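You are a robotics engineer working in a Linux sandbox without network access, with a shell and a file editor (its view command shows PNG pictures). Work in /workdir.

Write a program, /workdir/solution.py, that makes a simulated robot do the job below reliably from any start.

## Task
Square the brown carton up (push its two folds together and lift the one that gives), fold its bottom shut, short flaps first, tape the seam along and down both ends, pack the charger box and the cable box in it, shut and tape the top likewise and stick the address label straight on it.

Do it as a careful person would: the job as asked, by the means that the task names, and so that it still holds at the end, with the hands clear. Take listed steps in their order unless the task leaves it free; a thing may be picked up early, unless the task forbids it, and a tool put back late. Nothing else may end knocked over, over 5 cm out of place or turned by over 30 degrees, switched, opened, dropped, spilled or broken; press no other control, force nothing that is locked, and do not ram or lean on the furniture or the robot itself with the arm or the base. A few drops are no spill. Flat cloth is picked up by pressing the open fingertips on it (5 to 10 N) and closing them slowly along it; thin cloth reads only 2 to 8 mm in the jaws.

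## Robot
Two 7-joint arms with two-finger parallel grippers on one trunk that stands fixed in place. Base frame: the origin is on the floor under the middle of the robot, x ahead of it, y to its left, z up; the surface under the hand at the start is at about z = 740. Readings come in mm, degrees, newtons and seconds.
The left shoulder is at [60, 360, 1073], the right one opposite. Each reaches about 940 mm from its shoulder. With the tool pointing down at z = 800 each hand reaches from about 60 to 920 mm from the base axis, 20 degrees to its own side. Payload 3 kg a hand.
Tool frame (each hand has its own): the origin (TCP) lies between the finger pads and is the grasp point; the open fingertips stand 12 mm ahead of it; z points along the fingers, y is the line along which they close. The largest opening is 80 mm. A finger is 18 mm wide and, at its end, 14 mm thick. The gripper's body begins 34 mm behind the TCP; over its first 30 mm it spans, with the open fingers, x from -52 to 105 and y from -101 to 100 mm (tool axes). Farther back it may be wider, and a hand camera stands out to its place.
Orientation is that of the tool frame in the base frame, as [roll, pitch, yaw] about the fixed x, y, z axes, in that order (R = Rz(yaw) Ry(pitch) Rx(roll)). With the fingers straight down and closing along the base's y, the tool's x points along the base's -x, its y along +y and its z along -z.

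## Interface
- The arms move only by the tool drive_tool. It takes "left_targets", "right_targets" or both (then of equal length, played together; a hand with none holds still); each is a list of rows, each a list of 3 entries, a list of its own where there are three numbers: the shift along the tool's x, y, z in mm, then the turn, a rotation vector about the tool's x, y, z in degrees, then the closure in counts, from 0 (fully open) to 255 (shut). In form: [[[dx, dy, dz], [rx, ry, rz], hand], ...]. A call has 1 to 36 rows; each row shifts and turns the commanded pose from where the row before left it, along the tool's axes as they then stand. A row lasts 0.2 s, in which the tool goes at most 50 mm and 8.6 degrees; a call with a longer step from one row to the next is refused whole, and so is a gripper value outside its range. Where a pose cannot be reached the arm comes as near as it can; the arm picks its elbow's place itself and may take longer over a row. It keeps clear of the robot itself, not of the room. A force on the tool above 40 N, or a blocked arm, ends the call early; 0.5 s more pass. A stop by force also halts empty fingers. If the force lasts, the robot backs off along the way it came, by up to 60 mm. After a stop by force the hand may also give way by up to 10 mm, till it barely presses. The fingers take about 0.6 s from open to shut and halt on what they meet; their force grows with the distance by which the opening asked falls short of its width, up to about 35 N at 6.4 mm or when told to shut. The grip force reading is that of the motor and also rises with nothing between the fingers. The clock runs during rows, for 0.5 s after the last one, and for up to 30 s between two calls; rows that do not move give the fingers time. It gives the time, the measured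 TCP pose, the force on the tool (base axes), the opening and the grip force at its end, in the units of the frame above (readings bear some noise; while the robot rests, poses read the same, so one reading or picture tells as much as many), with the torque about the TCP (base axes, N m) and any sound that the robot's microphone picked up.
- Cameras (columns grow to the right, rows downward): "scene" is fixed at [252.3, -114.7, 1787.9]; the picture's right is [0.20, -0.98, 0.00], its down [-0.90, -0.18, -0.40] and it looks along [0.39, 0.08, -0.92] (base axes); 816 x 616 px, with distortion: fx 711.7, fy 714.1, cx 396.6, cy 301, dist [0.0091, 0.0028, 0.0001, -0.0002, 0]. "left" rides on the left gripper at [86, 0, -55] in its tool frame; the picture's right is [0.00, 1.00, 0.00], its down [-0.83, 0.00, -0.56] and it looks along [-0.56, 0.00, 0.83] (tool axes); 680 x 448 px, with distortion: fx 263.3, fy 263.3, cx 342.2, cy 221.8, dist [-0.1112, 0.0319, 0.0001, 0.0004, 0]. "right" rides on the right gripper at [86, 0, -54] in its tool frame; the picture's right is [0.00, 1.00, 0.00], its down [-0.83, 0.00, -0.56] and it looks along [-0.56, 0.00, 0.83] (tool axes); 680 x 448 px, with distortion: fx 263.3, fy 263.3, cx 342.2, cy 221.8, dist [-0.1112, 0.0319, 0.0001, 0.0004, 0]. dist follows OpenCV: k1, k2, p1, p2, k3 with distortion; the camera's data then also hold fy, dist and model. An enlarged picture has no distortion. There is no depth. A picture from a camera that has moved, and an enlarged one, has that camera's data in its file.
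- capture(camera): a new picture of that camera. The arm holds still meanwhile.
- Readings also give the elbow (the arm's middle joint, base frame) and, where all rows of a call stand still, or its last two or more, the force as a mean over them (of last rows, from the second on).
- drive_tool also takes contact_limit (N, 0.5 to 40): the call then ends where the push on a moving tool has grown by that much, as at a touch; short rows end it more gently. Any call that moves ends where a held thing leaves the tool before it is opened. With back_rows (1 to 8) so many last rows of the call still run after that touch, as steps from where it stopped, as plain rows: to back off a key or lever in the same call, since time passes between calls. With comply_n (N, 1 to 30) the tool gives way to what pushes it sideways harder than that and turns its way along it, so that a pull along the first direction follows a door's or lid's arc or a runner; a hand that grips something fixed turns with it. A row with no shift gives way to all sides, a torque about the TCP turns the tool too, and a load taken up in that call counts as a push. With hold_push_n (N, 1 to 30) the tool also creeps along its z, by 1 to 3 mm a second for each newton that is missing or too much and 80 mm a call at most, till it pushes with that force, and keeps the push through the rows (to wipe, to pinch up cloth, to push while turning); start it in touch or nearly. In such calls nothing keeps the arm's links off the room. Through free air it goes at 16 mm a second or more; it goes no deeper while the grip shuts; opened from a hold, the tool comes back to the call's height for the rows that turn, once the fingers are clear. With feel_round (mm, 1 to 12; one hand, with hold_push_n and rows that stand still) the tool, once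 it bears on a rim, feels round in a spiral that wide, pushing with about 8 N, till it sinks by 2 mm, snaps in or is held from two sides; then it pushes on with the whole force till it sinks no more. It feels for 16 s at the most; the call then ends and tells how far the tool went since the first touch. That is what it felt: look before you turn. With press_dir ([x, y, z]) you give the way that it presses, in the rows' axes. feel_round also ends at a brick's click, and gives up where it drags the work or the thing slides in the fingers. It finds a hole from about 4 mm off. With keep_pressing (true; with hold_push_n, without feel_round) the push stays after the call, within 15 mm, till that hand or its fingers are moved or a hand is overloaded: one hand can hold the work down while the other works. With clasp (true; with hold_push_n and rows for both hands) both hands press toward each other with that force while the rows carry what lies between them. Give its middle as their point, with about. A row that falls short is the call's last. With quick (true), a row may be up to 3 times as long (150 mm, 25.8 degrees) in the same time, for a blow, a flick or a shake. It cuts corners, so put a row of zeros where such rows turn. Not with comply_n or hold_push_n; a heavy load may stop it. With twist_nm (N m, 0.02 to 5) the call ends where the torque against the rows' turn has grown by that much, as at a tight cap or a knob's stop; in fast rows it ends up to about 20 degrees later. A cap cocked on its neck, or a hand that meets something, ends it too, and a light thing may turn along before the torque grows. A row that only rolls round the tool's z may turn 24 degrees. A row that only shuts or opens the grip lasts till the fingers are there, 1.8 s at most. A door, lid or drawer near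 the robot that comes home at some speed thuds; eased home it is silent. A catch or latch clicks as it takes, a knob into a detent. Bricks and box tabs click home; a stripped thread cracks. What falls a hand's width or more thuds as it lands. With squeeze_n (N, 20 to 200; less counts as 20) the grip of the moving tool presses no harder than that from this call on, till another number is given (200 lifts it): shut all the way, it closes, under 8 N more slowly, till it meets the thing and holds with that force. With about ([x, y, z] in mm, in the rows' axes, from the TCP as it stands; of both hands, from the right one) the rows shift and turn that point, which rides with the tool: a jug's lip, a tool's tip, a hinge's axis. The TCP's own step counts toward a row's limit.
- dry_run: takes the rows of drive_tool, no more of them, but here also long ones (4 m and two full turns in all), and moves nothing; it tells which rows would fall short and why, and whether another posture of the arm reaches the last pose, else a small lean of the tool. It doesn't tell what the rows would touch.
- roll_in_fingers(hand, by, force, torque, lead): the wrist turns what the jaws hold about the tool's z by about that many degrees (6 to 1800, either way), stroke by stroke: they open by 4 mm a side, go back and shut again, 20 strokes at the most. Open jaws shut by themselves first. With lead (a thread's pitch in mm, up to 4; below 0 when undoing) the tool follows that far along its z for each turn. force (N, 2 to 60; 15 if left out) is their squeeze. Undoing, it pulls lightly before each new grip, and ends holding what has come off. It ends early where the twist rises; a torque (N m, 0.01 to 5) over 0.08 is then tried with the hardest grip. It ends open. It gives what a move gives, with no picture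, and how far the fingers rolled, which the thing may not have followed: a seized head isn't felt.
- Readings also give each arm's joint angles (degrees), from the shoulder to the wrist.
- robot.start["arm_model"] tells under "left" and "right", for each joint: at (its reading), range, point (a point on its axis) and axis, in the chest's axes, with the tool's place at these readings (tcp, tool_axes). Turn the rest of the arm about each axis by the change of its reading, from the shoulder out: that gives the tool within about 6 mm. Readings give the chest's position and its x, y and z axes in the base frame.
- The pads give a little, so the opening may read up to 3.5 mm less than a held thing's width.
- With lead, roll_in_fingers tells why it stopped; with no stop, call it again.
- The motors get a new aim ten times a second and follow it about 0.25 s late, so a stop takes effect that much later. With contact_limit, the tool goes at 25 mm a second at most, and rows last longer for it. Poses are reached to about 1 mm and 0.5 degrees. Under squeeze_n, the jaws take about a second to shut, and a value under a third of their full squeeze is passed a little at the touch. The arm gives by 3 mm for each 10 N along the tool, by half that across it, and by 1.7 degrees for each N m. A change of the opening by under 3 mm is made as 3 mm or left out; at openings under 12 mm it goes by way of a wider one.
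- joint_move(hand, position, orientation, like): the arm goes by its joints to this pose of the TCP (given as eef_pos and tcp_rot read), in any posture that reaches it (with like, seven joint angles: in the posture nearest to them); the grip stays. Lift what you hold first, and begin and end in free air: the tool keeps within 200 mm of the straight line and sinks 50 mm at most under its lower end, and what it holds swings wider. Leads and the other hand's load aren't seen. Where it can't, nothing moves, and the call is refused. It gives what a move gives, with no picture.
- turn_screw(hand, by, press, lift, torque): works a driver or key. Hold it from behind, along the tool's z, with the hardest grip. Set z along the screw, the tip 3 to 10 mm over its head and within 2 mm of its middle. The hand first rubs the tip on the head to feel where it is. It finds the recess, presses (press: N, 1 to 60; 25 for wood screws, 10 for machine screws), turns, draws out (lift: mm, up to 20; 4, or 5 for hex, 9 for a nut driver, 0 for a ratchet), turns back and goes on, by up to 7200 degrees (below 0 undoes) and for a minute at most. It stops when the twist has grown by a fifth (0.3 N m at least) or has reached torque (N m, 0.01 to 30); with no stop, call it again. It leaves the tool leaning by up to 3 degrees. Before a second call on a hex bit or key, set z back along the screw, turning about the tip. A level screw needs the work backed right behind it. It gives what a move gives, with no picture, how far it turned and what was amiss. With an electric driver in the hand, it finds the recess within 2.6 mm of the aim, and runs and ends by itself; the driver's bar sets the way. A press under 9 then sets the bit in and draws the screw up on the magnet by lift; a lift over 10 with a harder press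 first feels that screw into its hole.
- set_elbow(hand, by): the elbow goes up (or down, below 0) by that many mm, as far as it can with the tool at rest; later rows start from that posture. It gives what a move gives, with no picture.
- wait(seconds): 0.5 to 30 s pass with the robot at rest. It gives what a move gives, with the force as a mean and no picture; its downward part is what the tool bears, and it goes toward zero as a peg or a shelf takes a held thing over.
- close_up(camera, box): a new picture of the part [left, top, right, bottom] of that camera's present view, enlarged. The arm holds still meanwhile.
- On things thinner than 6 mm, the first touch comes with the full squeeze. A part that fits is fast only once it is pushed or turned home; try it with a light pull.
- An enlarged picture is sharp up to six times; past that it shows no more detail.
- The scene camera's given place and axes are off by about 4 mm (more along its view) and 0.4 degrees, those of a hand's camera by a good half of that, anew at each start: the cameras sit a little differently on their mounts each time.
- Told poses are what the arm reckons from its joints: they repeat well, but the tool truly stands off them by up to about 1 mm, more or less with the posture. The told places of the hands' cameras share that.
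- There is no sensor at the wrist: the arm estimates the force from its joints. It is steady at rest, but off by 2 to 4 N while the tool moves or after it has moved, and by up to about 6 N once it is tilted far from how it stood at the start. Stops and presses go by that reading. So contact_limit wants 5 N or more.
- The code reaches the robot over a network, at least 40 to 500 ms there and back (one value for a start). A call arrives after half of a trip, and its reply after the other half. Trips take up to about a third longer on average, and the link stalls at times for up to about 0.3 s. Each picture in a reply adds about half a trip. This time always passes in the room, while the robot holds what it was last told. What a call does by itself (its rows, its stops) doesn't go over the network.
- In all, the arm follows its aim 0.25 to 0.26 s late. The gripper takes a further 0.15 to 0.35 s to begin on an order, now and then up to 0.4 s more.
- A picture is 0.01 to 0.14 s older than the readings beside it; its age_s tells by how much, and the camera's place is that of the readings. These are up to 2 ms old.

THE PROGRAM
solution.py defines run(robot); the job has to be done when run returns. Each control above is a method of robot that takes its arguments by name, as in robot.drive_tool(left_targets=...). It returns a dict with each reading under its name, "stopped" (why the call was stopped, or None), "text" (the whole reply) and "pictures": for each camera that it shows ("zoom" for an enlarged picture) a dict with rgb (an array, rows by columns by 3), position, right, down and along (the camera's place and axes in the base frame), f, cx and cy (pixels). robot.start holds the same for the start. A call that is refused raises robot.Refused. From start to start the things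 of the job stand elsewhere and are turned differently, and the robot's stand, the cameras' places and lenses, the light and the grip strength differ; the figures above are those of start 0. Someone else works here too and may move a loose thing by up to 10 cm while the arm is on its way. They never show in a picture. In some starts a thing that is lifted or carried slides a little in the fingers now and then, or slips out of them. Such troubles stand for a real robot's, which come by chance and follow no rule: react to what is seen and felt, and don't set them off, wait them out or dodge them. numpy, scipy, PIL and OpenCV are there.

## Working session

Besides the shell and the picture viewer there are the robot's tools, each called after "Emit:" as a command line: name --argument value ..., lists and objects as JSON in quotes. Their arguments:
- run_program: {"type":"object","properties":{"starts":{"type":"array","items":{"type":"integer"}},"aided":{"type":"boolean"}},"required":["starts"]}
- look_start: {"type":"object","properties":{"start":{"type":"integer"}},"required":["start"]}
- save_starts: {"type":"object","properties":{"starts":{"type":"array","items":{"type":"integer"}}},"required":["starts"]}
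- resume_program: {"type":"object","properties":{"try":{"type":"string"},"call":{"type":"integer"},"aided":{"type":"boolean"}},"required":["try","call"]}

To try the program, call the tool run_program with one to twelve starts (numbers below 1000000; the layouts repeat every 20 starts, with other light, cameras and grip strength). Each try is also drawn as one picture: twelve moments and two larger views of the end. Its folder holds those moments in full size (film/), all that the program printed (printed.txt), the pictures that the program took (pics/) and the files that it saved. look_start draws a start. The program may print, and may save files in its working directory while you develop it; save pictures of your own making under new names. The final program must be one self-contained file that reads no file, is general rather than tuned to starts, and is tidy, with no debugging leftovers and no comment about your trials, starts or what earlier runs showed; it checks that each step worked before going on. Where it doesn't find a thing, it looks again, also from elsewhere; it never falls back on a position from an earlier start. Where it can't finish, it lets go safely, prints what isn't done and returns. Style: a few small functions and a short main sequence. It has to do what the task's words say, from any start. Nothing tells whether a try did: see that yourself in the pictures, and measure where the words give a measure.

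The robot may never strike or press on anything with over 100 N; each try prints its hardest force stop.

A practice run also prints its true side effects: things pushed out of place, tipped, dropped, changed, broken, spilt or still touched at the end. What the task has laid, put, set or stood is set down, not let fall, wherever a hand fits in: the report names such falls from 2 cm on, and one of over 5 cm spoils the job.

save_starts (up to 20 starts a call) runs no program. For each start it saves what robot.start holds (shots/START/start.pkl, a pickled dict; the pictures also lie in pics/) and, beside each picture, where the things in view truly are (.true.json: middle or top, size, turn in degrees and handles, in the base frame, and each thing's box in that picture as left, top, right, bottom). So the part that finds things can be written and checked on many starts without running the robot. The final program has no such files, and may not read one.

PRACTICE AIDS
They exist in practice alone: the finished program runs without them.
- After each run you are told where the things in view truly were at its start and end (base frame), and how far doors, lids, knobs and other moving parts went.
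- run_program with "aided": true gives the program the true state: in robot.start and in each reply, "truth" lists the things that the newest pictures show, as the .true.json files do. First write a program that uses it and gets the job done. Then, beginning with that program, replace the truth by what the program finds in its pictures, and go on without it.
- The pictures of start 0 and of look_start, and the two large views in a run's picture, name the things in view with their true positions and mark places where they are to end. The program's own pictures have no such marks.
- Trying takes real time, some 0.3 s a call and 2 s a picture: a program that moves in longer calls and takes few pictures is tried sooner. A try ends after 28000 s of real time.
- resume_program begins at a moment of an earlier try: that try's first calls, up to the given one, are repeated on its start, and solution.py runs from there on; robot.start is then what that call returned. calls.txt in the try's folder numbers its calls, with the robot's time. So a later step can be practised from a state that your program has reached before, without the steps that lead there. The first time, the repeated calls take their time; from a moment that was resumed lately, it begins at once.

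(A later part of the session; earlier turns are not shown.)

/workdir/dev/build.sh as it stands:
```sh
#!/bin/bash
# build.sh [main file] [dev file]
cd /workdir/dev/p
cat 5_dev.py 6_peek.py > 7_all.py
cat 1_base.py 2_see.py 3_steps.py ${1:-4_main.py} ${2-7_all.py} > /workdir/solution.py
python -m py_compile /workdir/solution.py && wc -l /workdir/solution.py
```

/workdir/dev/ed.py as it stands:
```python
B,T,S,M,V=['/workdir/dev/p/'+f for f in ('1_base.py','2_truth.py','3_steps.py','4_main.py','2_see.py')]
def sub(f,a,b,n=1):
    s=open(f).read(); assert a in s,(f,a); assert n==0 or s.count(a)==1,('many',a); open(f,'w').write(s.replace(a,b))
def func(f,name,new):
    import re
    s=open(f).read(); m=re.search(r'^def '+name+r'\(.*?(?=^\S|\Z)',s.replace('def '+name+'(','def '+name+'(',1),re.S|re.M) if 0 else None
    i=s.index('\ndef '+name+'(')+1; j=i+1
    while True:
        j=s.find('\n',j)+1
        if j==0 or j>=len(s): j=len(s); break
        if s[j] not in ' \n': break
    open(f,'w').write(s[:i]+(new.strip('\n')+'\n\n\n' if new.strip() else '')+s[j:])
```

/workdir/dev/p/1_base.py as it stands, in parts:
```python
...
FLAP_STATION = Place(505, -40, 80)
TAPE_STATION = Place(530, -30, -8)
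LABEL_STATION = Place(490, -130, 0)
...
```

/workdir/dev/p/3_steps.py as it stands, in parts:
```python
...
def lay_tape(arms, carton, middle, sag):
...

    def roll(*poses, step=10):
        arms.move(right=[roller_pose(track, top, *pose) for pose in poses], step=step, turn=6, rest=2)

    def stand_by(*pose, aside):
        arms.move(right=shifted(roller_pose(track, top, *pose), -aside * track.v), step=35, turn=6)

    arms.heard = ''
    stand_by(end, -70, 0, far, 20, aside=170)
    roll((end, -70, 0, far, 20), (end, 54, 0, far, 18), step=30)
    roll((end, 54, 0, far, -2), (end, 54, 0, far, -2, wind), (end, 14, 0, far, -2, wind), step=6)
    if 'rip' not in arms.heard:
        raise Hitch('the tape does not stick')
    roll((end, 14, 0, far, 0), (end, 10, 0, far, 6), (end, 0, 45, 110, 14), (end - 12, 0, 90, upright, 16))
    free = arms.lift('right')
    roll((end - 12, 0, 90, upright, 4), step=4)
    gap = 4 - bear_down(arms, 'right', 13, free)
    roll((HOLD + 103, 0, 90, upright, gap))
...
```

```bash
cd /workdir/dev; python mock.py v 0 2>&1 | grep -E "shut_and|stand_b|turn_over|stick" ; sed -i 's/TAPE_STATION = Place(530, -30, -8)/TAPE_STATION = Place(515, -30, -8)/' p/1_base.py; python mock.py v 0 2>&1 | grep -E "shut_and|turn_over"
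```

```text
  stand_bottom_up 665 left m33 665 [ 477.  211. 1031.] [ 24. -13. -19. 144.  51.  61.   7.] tab175 feed132 board999
  stand_bottom_up 665 right m7 665 [ 371. -132. 1070.] [  3. -50.  32. 167.  80.  42.  19.] tab175 feed285 board438
  stand_bottom_up 666 left m38 666 [507. 130. 947.] [ 72.  38. -71. 136. 102. 109.   1.] tab45 feed84 board999
  stand_bottom_up 666 right m-1 666 [ 431. -199.  895.] [ 90. -88. -97. 143. 150. -17. -98.] tab45 feed297 board343
  stand_bottom_up 667 left m43 667 [494.  77. 843.] [ 66.  48. -54. 132. 114. 107.  -5.] tab45 feed86 board267
  stand_bottom_up 667 right m24 667 [ 439. -160.  843.] [ 121.  -40. -121.  152.  104.   43.  -35.] tab45 feed280 board339
  stand_bottom_up 668 left m25 668 [558.  55. 887.] [ 57.  61. -57. 105. 108. 127.  94.] tab53 feed16 board173
  stand_bottom_up 668 right m23 668 [ 465. -151.  906.] [104. -58. -99. 151.  78.  18.  19.] tab53 feed269 board238
  stand_bottom_up 669 left m25 669 [558.  55. 884.] [ 58.  62. -57. 105. 108. 127.  94.] tab46 feed16 board167
  stand_bottom_up 669 right m37 669 [ 508. -161.  884.] [ 122.  -45. -122.  137.   65.   51.   88.] tab46 feed294 board233
  stand_bottom_up 670 left m28 670 [559.  59. 878.] [ 44.  51. -40. 104.  94. 114.  91.] tab46 feed11 board163
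  stand_bottom_up 670 right m37 670 [ 507. -166.  878.] [ 122.  -47. -122.  136.   63.   50.   88.] tab46 feed298 board234
  stand_bottom_up 671 left m16 671 [ 580.  148. 1049.] [ 57.  57. -76. 106. 105. 143. 103.] tab57 feed8 board220
  stand_bottom_up 671 right m22 671 [ 487. -255. 1049.] [ 80.  10. -95. 141.  79. 101.  97.] tab57 feed334 board249
  stand_bottom_up 672 left m22 672 [ 573.  157. 1052.] [ 61.  62. -84. 107. 107. 147.  97.] tab228 feed152 board999
  stand_bottom_up 672 right m28 672 [ 484. -261. 1052.] [  87.   15. -103.  141.   79.  103.   91.] tab229 feed376 board369
  stand_bottom_up 684 left m37 684 [ 432.  292. 1135.] [  3. -33.   6. 141.   4.  72.   7.] tab436 feed360 board618
  shut_and_tape 914 left m76 914 [ 473.  -30. 1272.] [-7.  5. 53. 85. -4. 92. 46.] tab506 feed430 board572
  shut_and_tape 812 left m42 812 [497. 131. 972.] [-40.  -4.  68. 136.   5.  45. -74.] tab273 feed197 board348
  shut_and_tape 812 right m29 812 [ 443. -270. 1040.] [-58. -58.  62. 145.  50.  78. -71.] tab273 feed231 board386
  shut_and_tape 813 left m40 813 [497. 131. 897.] [-24.  12.  51. 138. -16.  35. -59.] tab173 feed97 board283
  shut_and_tape 813 right m30 813 [ 454. -176.  872.] [ -66.  -47.   96.  144.   65.   53. -101.] tab173 feed231 board321
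  shut_and_tape 814 left m41 814 [479.   4. 927.] [ -45.   47.   78.  139.   31.   15. -107.] tab70 feed93 board262
  shut_and_tape 814 right m30 814 [470. -63. 927.] [ -54.   35.   86.  144.   82.   11. -140.] tab70 feed185 board284
  shut_and_tape 815 left m41 815 [479.   4. 931.] [ -46.   46.   78.  139.   32.   15. -107.] tab65 feed95 board263
  shut_and_tape 815 right m30 815 [470. -63. 926.] [ -54.   37.   86.  144.   81.   10. -140.] tab69 feed197 board283
  shut_and_tape 817 right m21 817 [ 455. -166.  991.] [ -64.  -43.   70.  153.   98.   89. -131.] tab92 feed207 board300
  shut_and_tape 819 right m21 819 [ 453. -182. 1001.] [ -67.  -53.   69.  153.   96.   96. -122.] tab218 feed286 board393
  shut_and_tape 837 right m37 837 [ 459. -389. 1102.] [  1. -27.  -5. 142.  -3.  66.  -2.] tab347 feed392 board397
  shut_and_tape 838 right m40 838 [ 539. -451.  917.] [ 57.  10. -67. 139.  16.  38. -50.] tab218 feed428 board304
  shut_and_tape 840 right m40 840 [ 539. -451.  892.] [ 53.  16. -62. 139.  24.  36. -56.] tab68 feed457 board206
  shut_and_tape 842 right m43 842 [ 539. -451.  767.] [ 24.  31. -28. 135.  41.  22. -68.] tab68 feed457 board206
  shut_and_tape 849 right m36 849 [ 501. -426.  769.] [ 43.  33. -42. 141.  58.  25. -50.] tab70 feed429 board208
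  shut_and_tape 850 right m37 850 [ 502. -429.  779.] [ 41.  31. -44. 140.  55.  32. -50.] tab49 feed436 board229
  shut_and_tape 890 right m28 890 [ 762. -234. 1127.] [-41.  39.  46.  92.  70.  71.  91.] tab168 feed369 board96
  shut_and_tape 891 right m28 891 [ 766. -206. 1127.] [-39.  40.  47.  91.  70.  68.  91.] tab129 feed201 board-6
  shut_and_tape 892 right m25 892 [ 763.  -63. 1037.] [-27.  52.  52.  90.  71.  52.  94.] tab114 feed198 board-1
  shut_and_tape 895 right m28 895 [ 764.  -63. 1043.] [-28.  53.  54.  90.  69.  51.  91.] tab159 feed198 board38
  shut_and_tape 897 right m59 897 [ 662.  -49. 1121.] [-52.  61.  88. 115.  54.  27.  61.] tab254 feed199 board194
  shut_and_tape 899 right m53 899 [ 619.  -43. 1044.] [ 60.  26. -50. 122. 118.  90.  46.] tab252 feed192 board202
  shut_and_tape 900 left m40 900 [481.  18. 944.] [ -49.   42.   80.  139.   37.   19. -110.] tab65 feed53 board210
  shut_and_tape 903 right m32 903 [ 477.  -23. 1111.] [-72.  43. 105. 142.  98.  32.  31.] tab252 feed179 board245
  shut_and_tape 904 right m17 904 [ 301.    2. 1060.] [-66.  69. 103. 158. 143.  18. -89.] tab158 feed204 board378
  shut_and_tape 905 right m14 905 [ 277.    6. 1052.] [-65.  71. 101. 160. 149.  19. -98.] tab117 feed329 board573
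  shut_and_tape 906 right m15 906 [ 279.    5. 1019.] [ -62.   79.   90.  159.  149.   17. -110.] tab74 feed345 board538
  shut_and_tape 907 right m17 907 [291.   4. 988.] [ -61.   82.   84.  156.  142.   16. -119.] tab81 feed262 board506
  shut_and_tape 908 right m20 908 [ 320.   -1. 1025.] [-63.  78.  93. 154. 141.  13. -77.] tab144 feed261 board526
  shut_and_tape 909 right m21 909 [ 421.  -58. 1093.] [101. -60. -70. 153.  96.  20.  10.] tab299 feed243 board311
  shut_and_tape 926 left m45 926 [536.  85. 951.] [-58.  50.  79. 135.  14.  27. -98.] tab102 feed83 board233
  shut_and_tape 856 right m42 856 [ 575. -193. 1086.] [ 98. -46. -92. 133.  61.  51.  46.] tab165 feed329 board299
  shut_and_tape 857 right m36 857 [ 501. -426.  769.] [-74.  43.  55. 139. -72.  36.  40.] tab57 feed429 board233
  shut_and_tape 859 right m37 859 [ 507. -430.  769.] [-72.  42.  54. 138. -70.  35.  34.] tab68 feed433 board206
  shut_and_tape 860 right m43 860 [ 539. -451.  767.] [-79.  56.  61. 131. -77.  48.  10.] tab68 feed457 board206
  shut_and_tape 861 right m39 861 [ 539. -451.  879.] [-90.  44.  78. 135. -59.  52.   1.] tab105 feed457 board231
  shut_and_tape 928 right m33 928 [ 448. -392. 1086.] [-116.   56.  125.  142.  -43.   82.   28.] tab252 feed382 board351
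  shut_and_tape 929 left m45 929 [ 539.  123. 1021.] [-71.  34.  90. 134.  27.  41. -95.] tab237 feed161 board432
  shut_and_tape 485 left m42 485 [400.   0. 962.] [-47.   2.  93. 136.  -3.  44.  49.] tab263 feed187 board186
  shut_and_tape 933 left m34 933 [ 430.  330. 1120.] [-108.   60.  130.  140.  -41.   88.   43.] tab270 feed194 board200
  turn_over 688 left m37 688 [ 436.  290. 1132.] [  2. -32.   7. 141.   4.  71.   7.] tab433 feed357 board569
  turn_over 665 left m46 665 [ 538.   88. 1024.] [ -58.   18.   76.  130.   58.   52. -104.] tab152 feed108 board424
  turn_over 665 right m27 665 [ 485. -239. 1022.] [  8. -14.  -8. 149.  63.  57. -98.] tab152 feed299 board311
  turn_over 666 left m48 666 [550. 112. 952.] [ -53.   41.   66.  129.   54.   49. -134.] tab22 feed32 board180
  turn_over 666 right m30 666 [ 510. -172.  952.] [-101.  -33.  101.  144.  107.  100. -146.] tab22 feed259 board220
  turn_over 667 left m53 667 [543.  64. 848.] [ -40.   55.   57.  124.   55.   40. -143.] tab22 feed37 board181
  turn_over 667 right m38 667 [ 517. -124.  848.] [-108.  -51.  119.  139.  125.  106. -149.] tab22 feed242 board218
  turn_over 668 left m50 668 [540.  50. 861.] [-33.  49.  51. 124.  75.  48.  -5.] tab10 feed29 board165
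  turn_over 668 right m36 668 [ 518. -109.  869.] [-117.  -40.  128.  141.  127.  103.  -14.] tab10 feed236 board200
  turn_over 669 left m55 669 [541.  50. 817.] [-24.  49.  42. 120.  69.  49.  28.] tab33 feed29 board159
  turn_over 669 right m42 669 [ 519. -110.  817.] [-114.  -51.  126.  136.  126.  103.   28.] tab33 feed236 board194
  turn_over 670 left m55 670 [544.  68. 811.] [-26.  49.  41. 120.  67.  50.  28.] tab33 feed26 board156
  turn_over 670 right m41 670 [ 516. -128.  811.] [-113.  -55.  124.  137.  127.  107.   28.] tab33 feed240 board194
  turn_over 671 left m48 671 [555. 145. 982.] [-25.  18.  29. 127.  72.  74.  40.] tab44 feed22 board999
  turn_over 671 right m29 671 [ 505. -205.  982.] [-101.  -19.   96.  145.   95.   91.   34.] tab44 feed277 board206
  turn_over 672 left m34 672 [ 430.  330. 1120.] [-48. -47.  42. 142.  30.  79. -23.] tab216 feed140 board999
  turn_over 672 right m27 672 [ 491. -238. 1008.] [-64. -17.  58. 147.  81.  78.  25.] tab216 feed332 board336
  turn_over 691 left m37 691 [ 435.  290. 1129.] [-49. -49.  46. 139.  33.  82. -20.] tab430 feed354 board569
  stick_label 954 right m36 954 [ 437. -336. 1125.] [  5. -32.  -1. 142.  -0.  70.   4.] tab426 feed350 board528
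  stick_label 587 right m57 587 [530. -30. 955.] [-25.  27.  64. 119. -31.  53. -26.] tab256 feed180 board299
  stick_label 588 right m55 588 [530. -30. 862.] [-16.  36.  52. 120. -41.  44. -20.] tab156 feed124 board234
  stick_label 589 right m40 589 [ 490. -130.  855.] [-31.  24.  56. 138. -37.  34. -32.] tab156 feed137 board239
  stick_label 590 right m40 590 [ 490. -130.  888.] [-38.  19.  64. 139. -29.  37. -41.] tab189 feed183 board297
  stick_label 958 right m41 958 [ 486. -130.  972.] [-67.  23.  97. 136. -30.  51. -32.] tab273 feed202 board353
  stick_label 959 right m35 959 [ 536. -189.  995.] [-81.  67.  91. 139. -38.  42. -35.] tab162 feed271 board246
  stick_label 960 right m43 960 [ 560. -201.  933.] [-77.  68.  79. 137. -22.  32. -77.] tab68 feed303 board185
  stick_label 940 left m37 940 [ 463.  312. 1105.] [ -1. -27.   7. 141.   3.  65.   4.] tab281 feed205 board212
  stick_label 945 left m52 945 [675. 168. 967.] [ -29.   23.   46.  121. -113.   25.   22.] tab176 feed106 board228
  stick_label 946 left m35 946 [675. 168. 867.] [ -18.   34.   36.  118. -129.   30.   37.] tab76 feed68 board999
  stick_label 947 left m31 947 [675. 168. 837.] [ -16.   37.   34.  117. -133.   32.   40.] tab46 feed38 board999
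  stick_label 948 left m33 948 [700. 168. 837.] [ -15.   40.   32.  112. -132.   30.   37.] tab46 feed38 board999
  stick_label 949 left m34 949 [693. 168. 849.] [ -15.   38.   33.  114. -130.   29.   37.] tab58 feed50 board999
  stick_label 967 left m44 967 [ 571.   44. 1003.] [ -42.   27.   81.  130. -102.   47.   19.] tab211 feed147 board354
  stick_label 968 left m52 968 [ 475. -105.  978.] [ -14.   43.   79.  122. -102.   72.   25.] tab151 feed211 board448
  stick_label 969 left m52 969 [ 469. -105.  916.] [ -12.   54.   76.  122. -106.   74.   25.] tab124 feed191 board381
  stick_label 970 left m55 970 [ 456. -105.  875.] [-13.  61.  76. 119. -99.  72.  19.] tab124 feed191 board381
  stick_label 971 left m51 971 [ 418. -105.  878.] [ -14.   67.   81.  123. -102.   80.   22.] tab124 feed191 board385
  stick_label 972 left m50 972 [ 418. -105.  907.] [  1.  29.  57. 124. -75.  48.  19.] tab156 feed202 board440
  stick_label 973 right m44 973 [ 560. -195.  886.] [-72.  66.  72. 136. -15.  26. -86.] tab97 feed308 board204
  stick_label 978 left m52 978 [ 428. -105.  932.] [  0.  26.  57. 123. -66.  46.  19.] tab185 feed132 board311
  stick_label 979 left m60 979 [ 445. -105.  856.] [ 10.  36.  43. 114. -35.  44.  73.] tab157 feed134 board283
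  stick_label 980 left m61 980 [ 445. -105.  904.] [  7.  31.  47. 114. -30.  48.  70.] tab205 feed194 board405
  stick_label 981 right m34 981 [ 430. -380. 1120.] [-113.   62.  129.  140.  -43.   90.   37.] tab235 feed376 board299
  stick_label 982 left m69 982 [ 467. -117. 1014.] [  5.  24.  50. 105. -22.  60.  64.] tab315 feed240 board439
  stick_label 983 left m34 983 [ 430.  330. 1120.] [ 10. -34.  -4. 144.  -3.  70.   7.] tab328 feed252 board450
  shut_and_tape 914 left m75 914 [ 458.  -30. 1205.] [-56. -37.  77.  98.  36.  91.  19.] tab506 feed430 board587
  shut_and_tape 812 left m40 812 [482. 131. 972.] [  7.  -4.  22. 139.   2.  45. -71.] tab273 feed197 board363
  shut_and_tape 812 right m29 812 [ 435. -270. 1040.] [ 24. -27. -11. 150.  -6.  56. -26.] tab273 feed231 board401
  shut_and_tape 813 left m38 813 [482. 131. 872.] [-12.  12.  39. 141. -15.  31. -59.] tab173 feed101 board298
  shut_and_tape 813 right m28 813 [ 439. -176.  872.] [ 23.   1.   3. 152.  -0.  26. -56.] tab173 feed231 board336
  shut_and_tape 814 left m38 814 [464.   5. 935.] [ -48.   48.   81.  142.   29.   13. -104.] tab70 feed103 board277
  shut_and_tape 814 right m28 814 [455. -61. 934.] [ 123.  -39.  -90.  146.   81.    7. -140.] tab70 feed186 board299
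  shut_and_tape 815 left m38 815 [464.   4. 931.] [ -47.   48.   80.  142.   28.   12. -104.] tab65 feed108 board278
  shut_and_tape 815 right m28 815 [455. -63. 926.] [ 124.  -39.  -92.  146.   84.    7. -143.] tab69 feed197 board298
  shut_and_tape 817 right m16 817 [ 440. -166.  991.] [-93.  81.  86. 158. -62.  30. -35.] tab92 feed211 board315
  shut_and_tape 819 right m16 819 [ 440. -182. 1001.] [-96.  80.  91. 158. -58.  35. -29.] tab218 feed286 board407
  shut_and_tape 837 right m37 837 [ 459. -389. 1102.] [-29. -30.  22. 141.  11.  67. -14.] tab347 feed392 board397
  shut_and_tape 838 right m40 838 [ 539. -451.  917.] [-81.  12.  70. 139. -18.  38. -26.] tab218 feed428 board304
  shut_and_tape 840 right m40 840 [ 539. -451.  892.] [-76.  17.  64. 139. -26.  36. -20.] tab68 feed457 board206
  shut_and_tape 842 right m43 842 [ 539. -451.  767.] [ 24.  31. -28. 135.  41.  22. -68.] tab68 feed457 board206
  shut_and_tape 849 right m36 849 [ 501. -426.  769.] [ 43.  33. -42. 141.  58.  25. -50.] tab70 feed429 board208
  shut_and_tape 850 right m37 850 [ 502. -429.  779.] [-38.  23.  24. 143. -17.  19.   1.] tab49 feed436 board229
  shut_and_tape 890 right m31 890 [ 747. -234. 1127.] [-48.  41.  55.  96.  65.  67.  91.] tab168 feed369 board111
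  shut_and_tape 891 right m31 891 [ 751. -206. 1127.] [-46.  42.  57.  96.  65.  64.  91.] tab129 feed200 board9
  shut_and_tape 892 right m28 892 [ 748.  -63. 1015.] [-30.  55.  55.  93.  69.  49.  91.] tab114 feed198 board14
  shut_and_tape 895 right m31 895 [ 749.  -63. 1043.] [-27.  48.  50.  93.  75.  54.  88.] tab159 feed197 board53
  shut_and_tape 897 right m58 897 [ 647.  -49. 1046.] [ 58.  31. -51. 117. 120.  93.  49.] tab254 feed198 board209
  shut_and_tape 899 right m51 899 [ 604.  -43. 1111.] [-57.  47.  87. 123.  77.  34.  46.] tab252 feed192 board217
  shut_and_tape 900 left m37 900 [466.  18. 944.] [ -51.   45.   83.  142.   33.   16. -107.] tab65 feed68 board225
  shut_and_tape 903 right m31 903 [ 462.  -23. 1044.] [ 91.  -4. -68. 147. 115.  70.  31.] tab252 feed181 board260
  shut_and_tape 904 right m15 904 [ 286.    2. 1060.] [-68.  65. 106. 160. 144.  21. -86.] tab158 feed208 board393
  shut_and_tape 905 right m12 905 [ 262.    6. 1052.] [-66.  68. 103. 162. 149.  22. -95.] tab117 feed344 board588
  shut_and_tape 906 right m13 906 [ 264.    5. 1019.] [ -62.   77.   91.  161.  150.   20. -110.] tab74 feed360 board553
  shut_and_tape 907 right m16 907 [276.   4. 988.] [ -61.   84.   83.  158.  145.   17. -125.] tab81 feed277 board521
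  shut_and_tape 908 right m18 908 [305.  -1. 957.] [120. -79. -99. 156. 130.  19. -77.] tab144 feed276 board541
  shut_and_tape 909 right m-1 909 [ 562. -168. 1161.] [-61.  95. 111. 117. 149. -32. -53.] tab299 feed247 board326
  shut_and_tape 926 left m42 926 [521.  85. 951.] [ -59.   43.   80.  137.   27.   28. -107.] tab102 feed83 board248
  shut_and_tape 856 right m-1 856 [ 561. -193. 1148.] [-61.  95. 111. 117. 149. -32. -53.] tab165 feed329 board299
  shut_and_tape 857 right m36 857 [ 501. -426.  769.] [ 106.  -43. -125.  139.  -72.   36.   40.] tab57 feed429 board233
  shut_and_tape 859 right m37 859 [ 507. -430.  769.] [ 108.  -42. -126.  138.  -70.   35.   34.] tab68 feed433 board206
  shut_and_tape 860 right m43 860 [ 539. -451.  767.] [-32.  28.  17. 137. -26.  18. -20.] tab68 feed457 board206
  shut_and_tape 861 right m39 861 [ 539. -451.  880.] [  90.  -44. -102.  135.  -59.   52.    1.] tab105 feed457 board231
  shut_and_tape 928 right m33 928 [ 448. -392. 1086.] [-29. -31.  22. 145.  13.  65. -20.] tab252 feed382 board351
  shut_and_tape 929 left m43 929 [ 524.  123. 1021.] [ -75.   24.   93.  135.   40.   45. -104.] tab237 feed161 board447
  shut_and_tape 485 left m41 485 [385.   0. 962.] [-46.  19.  95. 137. -26.  48.  67.] tab263 feed187 board201
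  shut_and_tape 933 left m34 933 [ 430.  330. 1120.] [-52. -50.  45. 141.  33.  81. -26.] tab270 feed194 board214
  turn_over 688 left m37 688 [ 435.  290. 1132.] [  2. -32.   7. 141.   4.  71.   7.] tab433 feed357 board581
  turn_over 665 left m43 665 [531. 106. 993.] [ -58.   29.   73.  132.   60.   52. -125.] tab152 feed123 board439
  turn_over 665 right m25 665 [ 482. -214. 1005.] [ -85.  -57.   76.  149.  103.  113. -119.] tab152 feed302 board326
  turn_over 666 left m45 666 [535. 112. 952.] [ -53.   37.   65.  131.   59.   51. -137.] tab22 feed42 board195
  turn_over 666 right m27 666 [ 495. -172.  952.] [ -97.  -36.   97.  147.  109.  103. -146.] tab22 feed259 board235
  turn_over 667 left m50 667 [526.  50. 848.] [ -33.   49.   52.  125.   65.   43. -149.] tab22 feed42 board196
  turn_over 667 right m36 667 [ 502. -124.  848.] [-105.  -52.  117.  142.  127.  108. -149.] tab22 feed241 board233
  turn_over 668 left m47 668 [525.  50. 869.] [-37.  50.  54. 127.  75.  48. -17.] tab10 feed44 board180
  turn_over 668 right m34 668 [ 503. -109.  872.] [-117.  -39.  129.  143.  127.  104.  -26.] tab10 feed235 board215
  turn_over 669 left m52 669 [526.  50. 817.] [-30.  52.  48. 123.  66.  44.  28.] tab33 feed44 board174
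  turn_over 669 right m39 669 [ 504. -110.  817.] [-116.  -47.  129.  138.  123.  100.   25.] tab33 feed235 board209
  turn_over 670 left m52 670 [527.  55. 811.] [-31.  53.  48. 122.  65.  44.  28.] tab33 feed41 board171
  turn_over 670 right m38 670 [ 501. -128.  811.] [-115.  -50.  127.  139.  124.  104.   25.] tab33 feed240 board209
  turn_over 671 left m45 671 [540. 145. 982.] [-37.  18.  43. 130.  70.  71.  40.] tab44 feed37 board999
  turn_over 671 right m26 671 [ 490. -205.  982.] [-95. -26.  89. 148.  98.  98.  34.] tab44 feed277 board221
  turn_over 672 left m34 672 [ 430.  330. 1120.] [-33. -40.  32. 143.  20.  74. -14.] tab216 feed143 board999
  turn_over 672 right m25 672 [ 479. -238. 1008.] [-89. -57.  75. 149. 100. 116.  25.] tab216 feed332 board350
  turn_over 691 left m36 691 [ 433.  290. 1129.] [-34. -41.  36. 140.  24.  76. -11.] tab430 feed354 board581
```

```bash
cd /workdir/dev; sed -i 's/TAPE_STATION = Place(515, -30, -8)/TAPE_STATION = Place(522, -30, -8)/' p/1_base.py; python - <<'E'
from ed import *
sub(S,"stand_by(end, -70, 0, far, 20, aside=170)","stand_by(end, -70, 0, far, 16, aside=170)")
sub(S,"roll((end, -70, 0, far, 20), (end, 54, 0, far, 18), step=30)","roll((end, -70, 0, far, 16), (end, 54, 0, far, 14), step=30)")
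E
./build.sh
```

```text
1101 /workdir/solution.py
```

Emit:
run_program --starts '[100,101,102,104,105,106]' --aided true

```text
start 100: the program ran to its end; ended at 417 s after 178 calls; force stops 0; side effects: none; picture: runs/055_start100/film.png
truly, at the start (base frame, mm): charger box middle [569.0, 279.0, 758.0], turned 1.0 degrees; brown carton inside top [663.0, 0.0, 813.0], turned -174.0 degrees; cable box middle [619.0, 157.0, 753.0], turned -54.0 degrees; address label middle [745.0, 169.0, 815.0], turned -89.0 degrees; brown carton back top flap middle [537.0, -145.0, 751.0], turned to 0.0 degrees (shut 90.0, open 0.0); brown carton right top flap middle [507.0, -144.0, 744.0], turned to -0.0 degrees (shut 90.0, open 0.0); brown carton back wall middle [528.0, -59.0, 751.0], turned to 178.0 degrees (shut 90.0, open 0.0); brown carton back bottom flap middle [520.0, 27.0, 751.0], turned to 0.0 degrees (shut 90.0, open 0.0); brown carton right bottom flap middle [490.0, 20.0, 744.0], turned to -0.0 degrees (shut 90.0, open 0.0); brown carton front top flap middle [676.0, -130.0, 742.0], turned to 0.0 degrees (shut 90.0, open 0.0); brown carton left top flap middle [706.0, -123.0, 748.0], turned to 0.0 degrees (shut 90.0, open 0.0); brown carton left wall middle [698.0, -41.0, 748.0], turned to 2.0 degrees (shut 90.0, open 0.0); red tape gun middle [570.0, -416.0, 769.0], turned 28.0 degrees; brown carton front bottom flap middle [659.0, 41.0, 742.0], turned to 0.0 degrees (shut 90.0, open 0.0); brown carton left bottom flap middle [689.0, 41.0, 748.0], turned to 0.0 degrees (shut 90.0, open 0.0); label feeder middle [771.0, 170.0, 777.0], turned -89.0 degrees
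truly, at the end (base frame, mm): brown carton middle [542.0, 94.0, 861.0], turned 163.0 degrees; charger box middle [420.0, 262.0, 758.0], turned 90.0 degrees; brown carton inside top [521.0, 25.0, 906.0], turned 163.0 degrees; cable box middle [545.0, 262.0, 753.0], turned -90.0 degrees; address label middle [745.0, 169.0, 815.0], turned -89.0 degrees; brown carton front bottom flap middle [533.0, 67.0, 935.0], turned to 51.1 degrees (shut 90.0, open 0.0); brown carton right bottom flap middle [456.0, 44.0, 909.0], turned to 88.7 degrees (shut 90.0, open 0.0); brown carton right wall middle [422.0, 55.0, 861.0], turned to 89.1 degrees (shut 90.0, open 0.0); brown carton back bottom flap middle [506.0, -16.0, 934.0], turned to 51.9 degrees (shut 90.0, open 0.0); brown carton left bottom flap middle [583.0, 7.0, 910.0], turned to 87.4 degrees (shut 90.0, open 0.0); brown carton back wall middle [498.0, -43.0, 861.0], turned to 90.9 degrees (shut 90.0, open 0.0); brown carton right top flap middle [422.0, 55.0, 779.0], turned to 0.0 degrees (shut 90.0, open 0.0)
truly, parts that move: brown carton back top flap turns from 90 (shut) to 0 (open) degrees: 0 at the start, -0.1 to 2.2 on the way, 0.3 at the end; brown carton right top flap turns from 90 (shut) to 0 (open) degrees: -0 at the start, -0 to -0 on the way, 0 at the end; brown carton back wall turns from 90 (shut) to 0 (open) degrees: 178 at the start, 45 to 178 on the way, 90.9 at the end; brown carton back bottom flap turns from 90 (shut) to 0 (open) degrees: 0 at the start, -59.4 to 90.6 on the way, 51.9 at the end; brown carton right bottom flap turns from 90 (shut) to 0 (open) degrees: -0 at the start, -0 to 155.8 on the way, 88.7 at the end; brown carton front top flap turns from 90 (shut) to 0 (open) degrees: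 0 at the start, -0.2 to 1.9 on the way, 1.9 at the end; brown carton left top flap turns from 90 (shut) to 0 (open) degrees: 0 at the start, 0 to 0 on the way, -0 at the end; brown carton left wall turns from 90 (shut) to 0 (open) degrees: 2 at the start, 2 to 135 on the way, 89.1 at the end
shut_and_tape: stopped in row 8 (right hand): the held thing left the tool; the commanded pose is now the measured one
shut_and_tape: nothing of the kind "gun" is to be seen
shut_and_tape: nothing of the kind "gun" is to be seen
GAVE UP shutting and taping the bottom

start 101: the program ran to its end; ended at 318 s after 174 calls; force stops 0; side effects: pc charger was dropped, not set down; charger box was let fall 43 cm into its place; picture: runs/055_start101/film.png
truly, at the start (base frame, mm): brown carton middle [629.0, -120.0, 742.0], turned -107.0 degrees; charger box middle [653.0, 102.0, 758.0], turned -41.0 degrees; brown carton inside top [586.0, -107.0, 813.0], turned -107.0 degrees; cable box middle [709.0, 241.0, 753.0], turned -124.0 degrees; address label middle [876.0, 153.0, 815.0], turned -79.0 degrees; brown carton back bottom flap middle [506.0, -229.0, 751.0], turned to 0.0 degrees (shut 90.0, open 0.0); brown carton right bottom flap middle [501.0, -259.0, 744.0], turned to -0.0 degrees (shut 90.0, open 0.0); brown carton back wall middle [589.0, -254.0, 751.0], turned to 178.0 degrees (shut 90.0, open 0.0); brown carton right wall middle [580.0, -283.0, 744.0], turned to 2.0 degrees (shut 90.0, open 0.0); brown carton front bottom flap middle [546.0, -95.0, 742.0], turned to 0.0 degrees (shut 90.0, open 0.0); brown carton left bottom flap middle [558.0, -68.0, 748.0], turned to 0.0 degrees (shut 90.0, open 0.0); brown carton left wall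 middle [637.0, -91.0, 748.0], turned to 2.0 degrees (shut 90.0, open 0.0); brown carton back top flap middle [671.0, -279.0, 751.0], turned to 0.0 degrees (shut 90.0, open 0.0); brown carton right top flap middle [659.0, -307.0, 744.0], turned to -0.0 degrees (shut 90.0, open 0.0); label feeder middle [902.0, 158.0, 777.0], turned -79.0 degrees; brown carton front top flap middle [711.0, -145.0, 742.0], turned to 0.0 degrees (shut 90.0, open 0.0)
truly, at the end (base frame, mm): brown carton middle [629.0, -120.0, 742.0], turned -107.0 degrees; charger box middle [524.0, 337.0, 758.0], turned -88.0 degrees; brown carton inside top [586.0, -107.0, 813.0], turned -107.0 degrees; cable box middle [709.0, 241.0, 753.0], turned -124.0 degrees; address label middle [876.0, 153.0, 815.0], turned -79.0 degrees; brown carton right bottom flap middle [501.0, -259.0, 744.0], turned to -0.0 degrees (shut 90.0, open 0.0); brown carton back bottom flap middle [506.0, -229.0, 751.0], turned to 0.0 degrees (shut 90.0, open 0.0); brown carton right wall middle [580.0, -283.0, 744.0], turned to 2.0 degrees (shut 90.0, open 0.0); brown carton back wall middle [589.0, -254.0, 751.0], turned to 178.0 degrees (shut 90.0, open 0.0); red tape gun middle [646.0, -484.0, 769.0], turned 7.0 degrees; brown carton right top flap middle [659.0, -307.0, 744.0], turned to -0.0 degrees (shut 90.0, open 0.0)
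truly, parts that move: brown carton back bottom flap turns from 90 (shut) to 0 (open) degrees: 0 at the start, 0 to 0 on the way, 0 at the end; brown carton right bottom flap turns from 90 (shut) to 0 (open) degrees: -0 at the start, -0 to -0 on the way, -0 at the end; brown carton back wall turns from 90 (shut) to 0 (open) degrees: 178 at the start, 178 to 178 on the way, 178 at the end; brown carton right wall turns from 90 (shut) to 0 (open) degrees: 2 at the start, 2 to 2 on the way, 2 at the end; brown carton front bottom flap turns from 90 (shut) to 0 (open) degrees: 0 at the start, 0 to 0 on the way, 0 at the end; brown carton left bottom flap turns from 90 (shut) to 0 (open) degrees: 0 at the start, 0 to 0 on the way, 0 at the end; brown carton left wall turns from 90 (shut) to 0 (open) degrees: 2 at the start, 2 to 2 on the way, 2 at the end; brown carton back top flap turns from 90 (shut) to 0 (open) degrees: 0 at the start, 0 to 0 on the way, 0 at the end
park_box: stopped in row 6 (left hand): the force on the tool changed by as much as was asked; the commanded pose now lies on the row's line, as far along as the tool got
park_box: stopped in row 6 (left hand): the force on the tool changed by as much as was asked; the commanded pose now lies on the row's line, as far along as the tool got
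park_box: stopped in row 6 (left hand): the force on the tool changed by as much as was asked; the commanded pose now lies on the row's line, as far along as the tool got
clear_the_middle: park_box keeps failing
park_box: stopped in row 6 (left hand): the force on the tool changed by as much as was asked; the commanded pose now lies on the row's line, as far along as the tool got
park_box: nothing of the kind "charger" is to be seen
park_box: nothing of the kind "charger" is to be seen
clear_the_middle: park_box keeps failing
park_box: nothing of the kind "charger" is to be seen
park_box: nothing of the kind "charger" is to be seen
park_box: stopped in row 2 (left hand): the held thing left the tool; the commanded pose is now the measured one
clear_the_middle: park_box keeps failing
GAVE UP clearing the middle of the table

start 102: the program ran to its end; ended at 1209 s after 523 calls; force stops 0; side effects: none; picture: runs/055_start102/film.png
truly, at the start (base frame, mm): brown carton middle [507.0, -219.0, 742.0], turned -149.0 degrees; charger box middle [693.0, -116.0, 758.0], turned -159.0 degrees; brown carton inside top [484.0, -181.0, 813.0], turned -149.0 degrees; cable box middle [649.0, 62.0, 753.0], turned 147.0 degrees; address label middle [775.0, 77.0, 815.0], turned -97.0 degrees; brown carton left wall middle [533.0, -204.0, 748.0], turned to 2.0 degrees (shut 90.0, open 0.0); brown carton left top flap middle [576.0, -274.0, 748.0], turned to 0.0 degrees (shut 90.0, open 0.0); brown carton front top flap middle [552.0, -293.0, 742.0], turned to 0.0 degrees (shut 90.0, open 0.0); brown carton back wall middle [388.0, -292.0, 751.0], turned to 178.0 degrees (shut 90.0, open 0.0); brown carton back top flap middle [432.0, -366.0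, 751.0], turned to 0.0 degrees (shut 90.0, open 0.0); brown carton left bottom flap middle [490.0, -133.0, 748.0], turned to 0.0 degrees (shut 90.0, open 0.0); brown carton front bottom flap middle [462.0, -146.0, 742.0], turned to 0.0 degrees (shut 90.0, open 0.0); label feeder middle [801.0, 74.0, 777.0], turned -97.0 degrees; brown carton right wall middle [362.0, -308.0, 744.0], turned to 2.0 degrees (shut 90.0, open 0.0); brown carton right top flap middle [405.0, -378.0, 744.0], turned to -0.0 degrees (shut 90.0, open 0.0); brown carton back bottom flap middle [343.0, -218.0, 751.0], turned to 0.0 degrees (shut 90.0, open 0.0)
truly, at the end (base frame, mm): brown carton middle [485.0, -44.0, 792.0], turned 3.0 degrees; address label middle [503.0, -89.0, 845.0], turned -87.0 degrees; brown carton back top flap middle [495.0, -151.0, 843.0], turned to 89.9 degrees (shut 90.0, open 0.0); brown carton left top flap middle [425.0, -118.0, 839.0], turned to 89.7 degrees (shut 90.0, open 0.0); brown carton back wall middle [497.0, -187.0, 793.0], turned to 92.1 degrees (shut 90.0, open 0.0); brown carton right top flap middle [557.0, -113.0, 839.0], turned to 89.7 degrees (shut 90.0, open 0.0); brown carton front top flap middle [487.0, -79.0, 843.0], turned to 90.1 degrees (shut 90.0, open 0.0); brown carton left wall middle [389.0, -121.0, 793.0], turned to 87.9 degrees (shut 90.0, open 0.0)
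truly, parts that move: brown carton left wall turns from 90 (shut) to 0 (open) degrees: 2 at the start, 2 to 135 on the way, 87.9 at the end; brown carton left top flap turns from 90 (shut) to 0 (open) degrees: 0 at the start, -24.2 to 155.6 on the way, 89.7 at the end; brown carton front top flap turns from 90 (shut) to 0 (open) degrees: 0 at the start, -57.2 to 90.4 on the way, 90.1 at the end; brown carton back wall turns from 90 (shut) to 0 (open) degrees: 178 at the start, 45 to 178 on the way, 92.1 at the end; brown carton back top flap turns from 90 (shut) to 0 (open) degrees: 0 at the start, -54.3 to 90.4 on the way, 89.9 at the end; brown carton left bottom flap turns from 90 (shut) to 0 (open) degrees: 0 at the start, 0 to 155.9 on the way, 89.7 at the end; brown carton front bottom flap turns from 90 (shut) to 0 (open) degrees: 0 at the start, -61.4 to 90.4 on the way, 89.9 at the end; brown carton right wall turns from 90 (shut) to 0 (open) degrees: 2 at the start, 2 to 135 on the way, 87.9 at the end
shut_and_tape: stopped in row 13 (right hand): the held thing left the tool; the commanded pose is now the measured one
shut_and_tape: there is no shut carton to press on
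shut_and_tape: the tape does not stick
shut_and_tape: stopped in row 13 (right hand): the held thing left the tool; the commanded pose is now the measured one
stick_label: the label does not lie straight on the carton
stick_label: nothing of the kind "label" is to be seen
stick_label: nothing of the kind "label" is to be seen
GAVE UP sticking the label on

start 104: the program ran to its end; ended at 804 s after 353 calls; force stops 0; side effects: none; picture: runs/055_start104/film.png
truly, at the start (base frame, mm): brown carton middle [517.0, -237.0, 742.0], turned -34.0 degrees; charger box middle [738.0, -103.0, 758.0], turned -131.0 degrees; brown carton inside top [493.0, -274.0, 813.0], turned -34.0 degrees; cable box middle [573.0, 122.0, 753.0], turned -129.0 degrees; address label middle [810.0, 75.0, 815.0], turned -72.0 degrees; brown carton left bottom flap middle [447.0, -289.0, 748.0], turned to 0.0 degrees (shut 90.0, open 0.0); brown carton left top flap middle [538.0, -151.0, 748.0], turned to 0.0 degrees (shut 90.0, open 0.0); brown carton front bottom flap middle [470.0, -309.0, 742.0], turned to 0.0 degrees (shut 90.0, open 0.0); brown carton front top flap middle [565.0, -165.0, 742.0], turned to 0.0 degrees (shut 90.0, open 0.0); brown carton left wall middle [492.0, -220.0, 748.0], turned to 2.0 degrees (shut 90.0, open 0.0); brown carton back bottom flap middle [586.0, -386.0, 751.0], turned to 0.0 degrees (shut 90.0, open 0.0); brown carton right bottom flap middle [613.0, -399.0, 744.0], turned to -0.0 degrees (shut 90.0, open 0.0); brown carton back wall middle [634.0, -314.0, 751.0], turned to 178.0 degrees (shut 90.0, open 0.0); label feeder middle [834.0, 83.0, 777.0], turned -72.0 degrees; brown carton back top flap middle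 [682.0, -242.0, 751.0], turned to 0.0 degrees (shut 90.0, open 0.0); red tape gun middle [579.0, -603.0, 769.0], turned 37.0 degrees
truly, at the end (base frame, mm): brown carton middle [492.0, -59.0, 792.0], turned -3.0 degrees; address label middle [501.0, -106.0, 845.0], turned -93.0 degrees; brown carton back top flap middle [487.0, -167.0, 843.0], turned to 90.2 degrees (shut 90.0, open 0.0); brown carton back wall middle [485.0, -203.0, 792.0], turned to 90.6 degrees (shut 90.0, open 0.0); brown carton left top flap middle [423.0, -127.0, 839.0], turned to 90.9 degrees (shut 90.0, open 0.0); brown carton right top flap middle [555.0, -135.0, 839.0], turned to 90.0 degrees (shut 90.0, open 0.0); brown carton front top flap middle [490.0, -95.0, 843.0], turned to 90.3 degrees (shut 90.0, open 0.0); brown carton left wall middle [387.0, -125.0, 792.0], turned to 89.4 degrees (shut 90.0, open 0.0); brown carton back bottom flap middle [487.0, -167.0, 742.0], turned to 90.0 degrees (shut 90.0, open 0.0); brown carton right wall middle [590.0, -137.0, 792.0], turned to 89.4 degrees (shut 90.0, open 0.0); red tape gun middle [581.0, -599.0, 769.0], turned 38.0 degrees
truly, parts that move: brown carton left bottom flap turns from 90 (shut) to 0 (open) degrees: 0 at the start, 0 to 152.6 on the way, 89.7 at the end; brown carton left top flap turns from 90 (shut) to 0 (open) degrees: 0 at the start, -26.3 to 159.9 on the way, 90.9 at the end; brown carton front bottom flap turns from 90 (shut) to 0 (open) degrees: 0 at the start, -60.7 to 90.6 on the way, 90 at the end; brown carton front top flap turns from 90 (shut) to 0 (open) degrees: 0 at the start, -58.9 to 90.4 on the way, 90.3 at the end; brown carton left wall turns from 90 (shut) to 0 (open) degrees: 2 at the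 start, 2 to 135 on the way, 89.4 at the end; brown carton back bottom flap turns from 90 (shut) to 0 (open) degrees: 0 at the start, -58.5 to 90.8 on the way, 90 at the end; brown carton right bottom flap turns from 90 (shut) to 0 (open) degrees: -0 at the start, -0 to 154.7 on the way, 89.7 at the end; brown carton back wall turns from 90 (shut) to 0 (open) degrees: 178 at the start, 45 to 178 on the way, 90.6 at the end
check_cameras: the flat carton does not follow the fingers
DONE

start 105: the program ran to its end; ended at 385 s after 229 calls; force stops 0; side effects: none; picture: runs/055_start105/film.png
truly, at the start (base frame, mm): brown carton middle [612.0, -93.0, 742.0], turned -103.0 degrees; charger box middle [717.0, 146.0, 758.0], turned 157.0 degrees; brown carton inside top [568.0, -83.0, 813.0], turned -103.0 degrees; cable box middle [605.0, 235.0, 753.0], turned -81.0 degrees; address label middle [857.0, 233.0, 815.0], turned -69.0 degrees; brown carton back bottom flap middle [496.0, -210.0, 751.0], turned to 0.0 degrees (shut 90.0, open 0.0); brown carton back wall middle [580.0, -229.0, 751.0], turned to 178.0 degrees (shut 90.0, open 0.0); brown carton front bottom flap middle [528.0, -73.0, 742.0], turned to 0.0 degrees (shut 90.0, open 0.0); brown carton left bottom flap middle [538.0, -45.0, 748.0], turned to 0.0 degrees (shut 90.0, open 0.0); brown carton left wall middle [619.0, -63.0, 748.0], turned to 2.0 degrees (shut 90.0, open 0.0); brown carton back top flap middle [664.0, -248.0, 751.0], turned to 0.0 degrees (shut 90.0, open 0.0); brown carton front top flap middle [696.0, -112.0, 742.0], turned to 0.0 degrees (shut 90.0, open 0.0); brown carton left top flap middle [699.0, -82.0, 748.0], turned to 0.0 degrees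 (shut 90.0, open 0.0); red tape gun middle [686.0, -416.0, 769.0], turned 21.0 degrees
truly, at the end (base frame, mm): brown carton middle [612.0, -93.0, 742.0], turned -103.0 degrees; charger box middle [546.0, 261.0, 758.0], turned 90.0 degrees; brown carton inside top [568.0, -83.0, 813.0], turned -103.0 degrees; cable box middle [420.0, 262.0, 753.0], turned -90.0 degrees; address label middle [857.0, 233.0, 815.0], turned -69.0 degrees; brown carton right bottom flap middle [493.0, -240.0, 744.0], turned to -0.0 degrees (shut 90.0, open 0.0); brown carton back bottom flap middle [496.0, -210.0, 751.0], turned to 0.0 degrees (shut 90.0, open 0.0); brown carton right wall middle [573.0, -259.0, 744.0], turned to 2.0 degrees (shut 90.0, open 0.0); brown carton back wall middle [580.0, -229.0, 751.0], turned to 178.0 degrees (shut 90.0, open 0.0); red tape gun middle [686.0, -416.0, 769.0], turned 21.0 degrees
truly, parts that move: brown carton back bottom flap turns from 90 (shut) to 0 (open) degrees: 0 at the start, 0 to 0 on the way, 0 at the end; brown carton back wall turns from 90 (shut) to 0 (open) degrees: 178 at the start, 178 to 178 on the way, 178 at the end; brown carton front bottom flap turns from 90 (shut) to 0 (open) degrees: 0 at the start, 0 to 0 on the way, 0 at the end; brown carton left bottom flap turns from 90 (shut) to 0 (open) degrees: 0 at the start, 0 to 0 on the way, 0 at the end; brown carton left wall turns from 90 (shut) to 0 (open) degrees: 2 at the start, 2 to 2 on the way, 2 at the end; brown carton back top flap turns from 90 (shut) to 0 (open) degrees: 0 at the start, 0 to 0 on the way, 0 at the end; brown carton front top flap turns from 90 (shut) to 0 (open) degrees: 0 at the start, 0 to 0 on the way, 0 at the end; brown carton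 left top flap turns from 90 (shut) to 0 (open) degrees: 0 at the start, 0 to 0 on the way, 0 at the end
park_box: stopped in row 4 (left hand): the held thing left the tool; the commanded pose is now the measured one
park_box: stopped in row 3 (left hand): the force on the tool changed by as much as was asked; the commanded pose now lies on the row's line, as far along as the tool got
park_box: stopped in row 3 (left hand): the force on the tool changed by as much as was asked; the commanded pose now lies on the row's line, as far along as the tool got
clear_the_middle: park_box keeps failing
park_box: stopped in row 6 (left hand): the force on the tool changed by as much as was asked; the commanded pose now lies on the row's line, as far along as the tool got
park_box: stopped in row 6 (left hand): the force on the tool changed by as much as was asked; the commanded pose now lies on the row's line, as far along as the tool got
park_box: stopped in row 6 (left hand): the force on the tool changed by as much as was asked; the commanded pose now lies on the row's line, as far along as the tool got
clear_the_middle: park_box keeps failing
check_cameras: nothing of the kind "flat" is to be seen
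check_cameras: nothing of the kind "flat" is to be seen
check_cameras: nothing of the kind "flat" is to be seen
GAVE UP setting up the cameras

start 106: the program ran to its end; ended at 189 s after 87 calls; force stops 2, the hardest at 40 N; side effects: none; picture: runs/055_start106/film.png
truly, at the start (base frame, mm): brown carton middle [509.0, -193.0, 742.0], turned 154.0 degrees; charger box middle [702.0, -45.0, 758.0], turned 81.0 degrees; brown carton inside top [528.0, -153.0, 813.0], turned 154.0 degrees; cable box middle [649.0, 147.0, 753.0], turned -76.0 degrees; address label middle [798.0, 146.0, 815.0], turned -70.0 degrees; brown carton left top flap middle [500.0, -280.0, 748.0], turned to 0.0 degrees (shut 90.0, open 0.0); brown carton left wall middle [536.0, -206.0, 748.0], turned to 2.0 degrees (shut 90.0, open 0.0); brown carton front top flap middle [471.0, -271.0, 742.0], turned to 0.0 degrees (shut 90.0, open 0.0); brown carton back wall middle [382.0, -133.0, 751.0], turned to 178.0 degrees (shut 90.0, open 0.0); brown carton back top flap middle [345.0, -211.0, 751.0], turned to 0.0 degrees (shut 90.0, open 0.0); brown carton left bottom flap middle [571.0, -132.0, 748.0], turned to 0.0 degrees (shut 90.0, open 0.0); brown carton front bottom flap middle [546.0, -115.0, 742.0], turned to 0.0 degrees (shut 90.0, open 0.0); label feeder middle [823.0, 154.0, 777.0], turned -70.0 degrees; brown carton back bottom flap middle [420.0, -55.0, 751.0], turned to 0.0 degrees (shut 90.0, open 0.0)
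truly, at the end (base frame, mm): charger box middle [545.0, 261.0, 758.0], turned 90.0 degrees; brown carton inside top [471.0, 79.0, 813.0], turned -106.0 degrees; cable box middle [419.0, 261.0, 753.0], turned -90.0 degrees; address label middle [798.0, 146.0, 815.0], turned -70.0 degrees; brown carton left bottom flap middle [448.0, 134.0, 788.0], turned to 0.0 degrees (shut 90.0, open 0.0); brown carton left wall middle [527.0, 110.0, 788.0], turned to 37.7 degrees (shut 90.0, open 0.0); brown carton front bottom flap middle [431.0, 91.0, 742.0], turned to 0.5 degrees (shut 90.0, open 0.0); brown carton left top flap middle [606.0, 87.0, 788.0], turned to 0.0 degrees (shut 90.0, open 0.0); brown carton right top flap middle [549.0, -107.0, 785.0], turned to -0.1 degrees (shut 90.0, open 0.0); brown carton right wall middle [470.0, -84.0, 785.0], turned to 37.7 degrees (shut 90.0, open 0.0); brown carton back top flap middle [565.0, -64.0, 831.0], turned to 0.0 degrees (shut 90.0, open 0.0); brown carton back wall middle [483.0, -40.0, 831.0], turned to 142.3 degrees (shut 90.0, open 0.0)
truly, parts that move: brown carton left top flap turns from 90 (shut) to 0 (open) degrees: 0 at the start, 0 to 0 on the way, 0 at the end; brown carton left wall turns from 90 (shut) to 0 (open) degrees: 2 at the start, 2 to 78.6 on the way, 37.7 at the end; brown carton front top flap turns from 90 (shut) to 0 (open) degrees: 0 at the start, 0 to 0.4 on the way, 0.3 at the end; brown carton back wall turns from 90 (shut) to 0 (open) degrees: 178 at the start, 101.4 to 178 on the way, 142.3 at the end; brown carton back top flap turns from 90 (shut) to 0 (open) degrees: 0 at the start, 0 to 0 on the way, 0 at the end; brown carton left bottom flap turns from 90 (shut) to 0 (open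) degrees: 0 at the start, 0 to 0 on the way, 0 at the end; brown carton front bottom flap turns from 90 (shut) to 0 (open) degrees: 0 at the start, 0 to 0.7 on the way, 0.5 at the end; brown carton back bottom flap turns from 90 (shut) to 0 (open) degrees: 0 at the start, 0 to 0.1 on the way, 0.1 at the end
square_up: stopped in row 6 (left hand): the force on the tool passed its limit at 40 N (the readings are from after the stop); the commanded pose is now the measured one
square_up: stopped in row 18 (left hand): the force on the tool passed its limit at 40 N (the readings are from after the stop); the commanded pose is now the measured one
square_up: the carton does not stay square
GAVE UP squaring the carton
```

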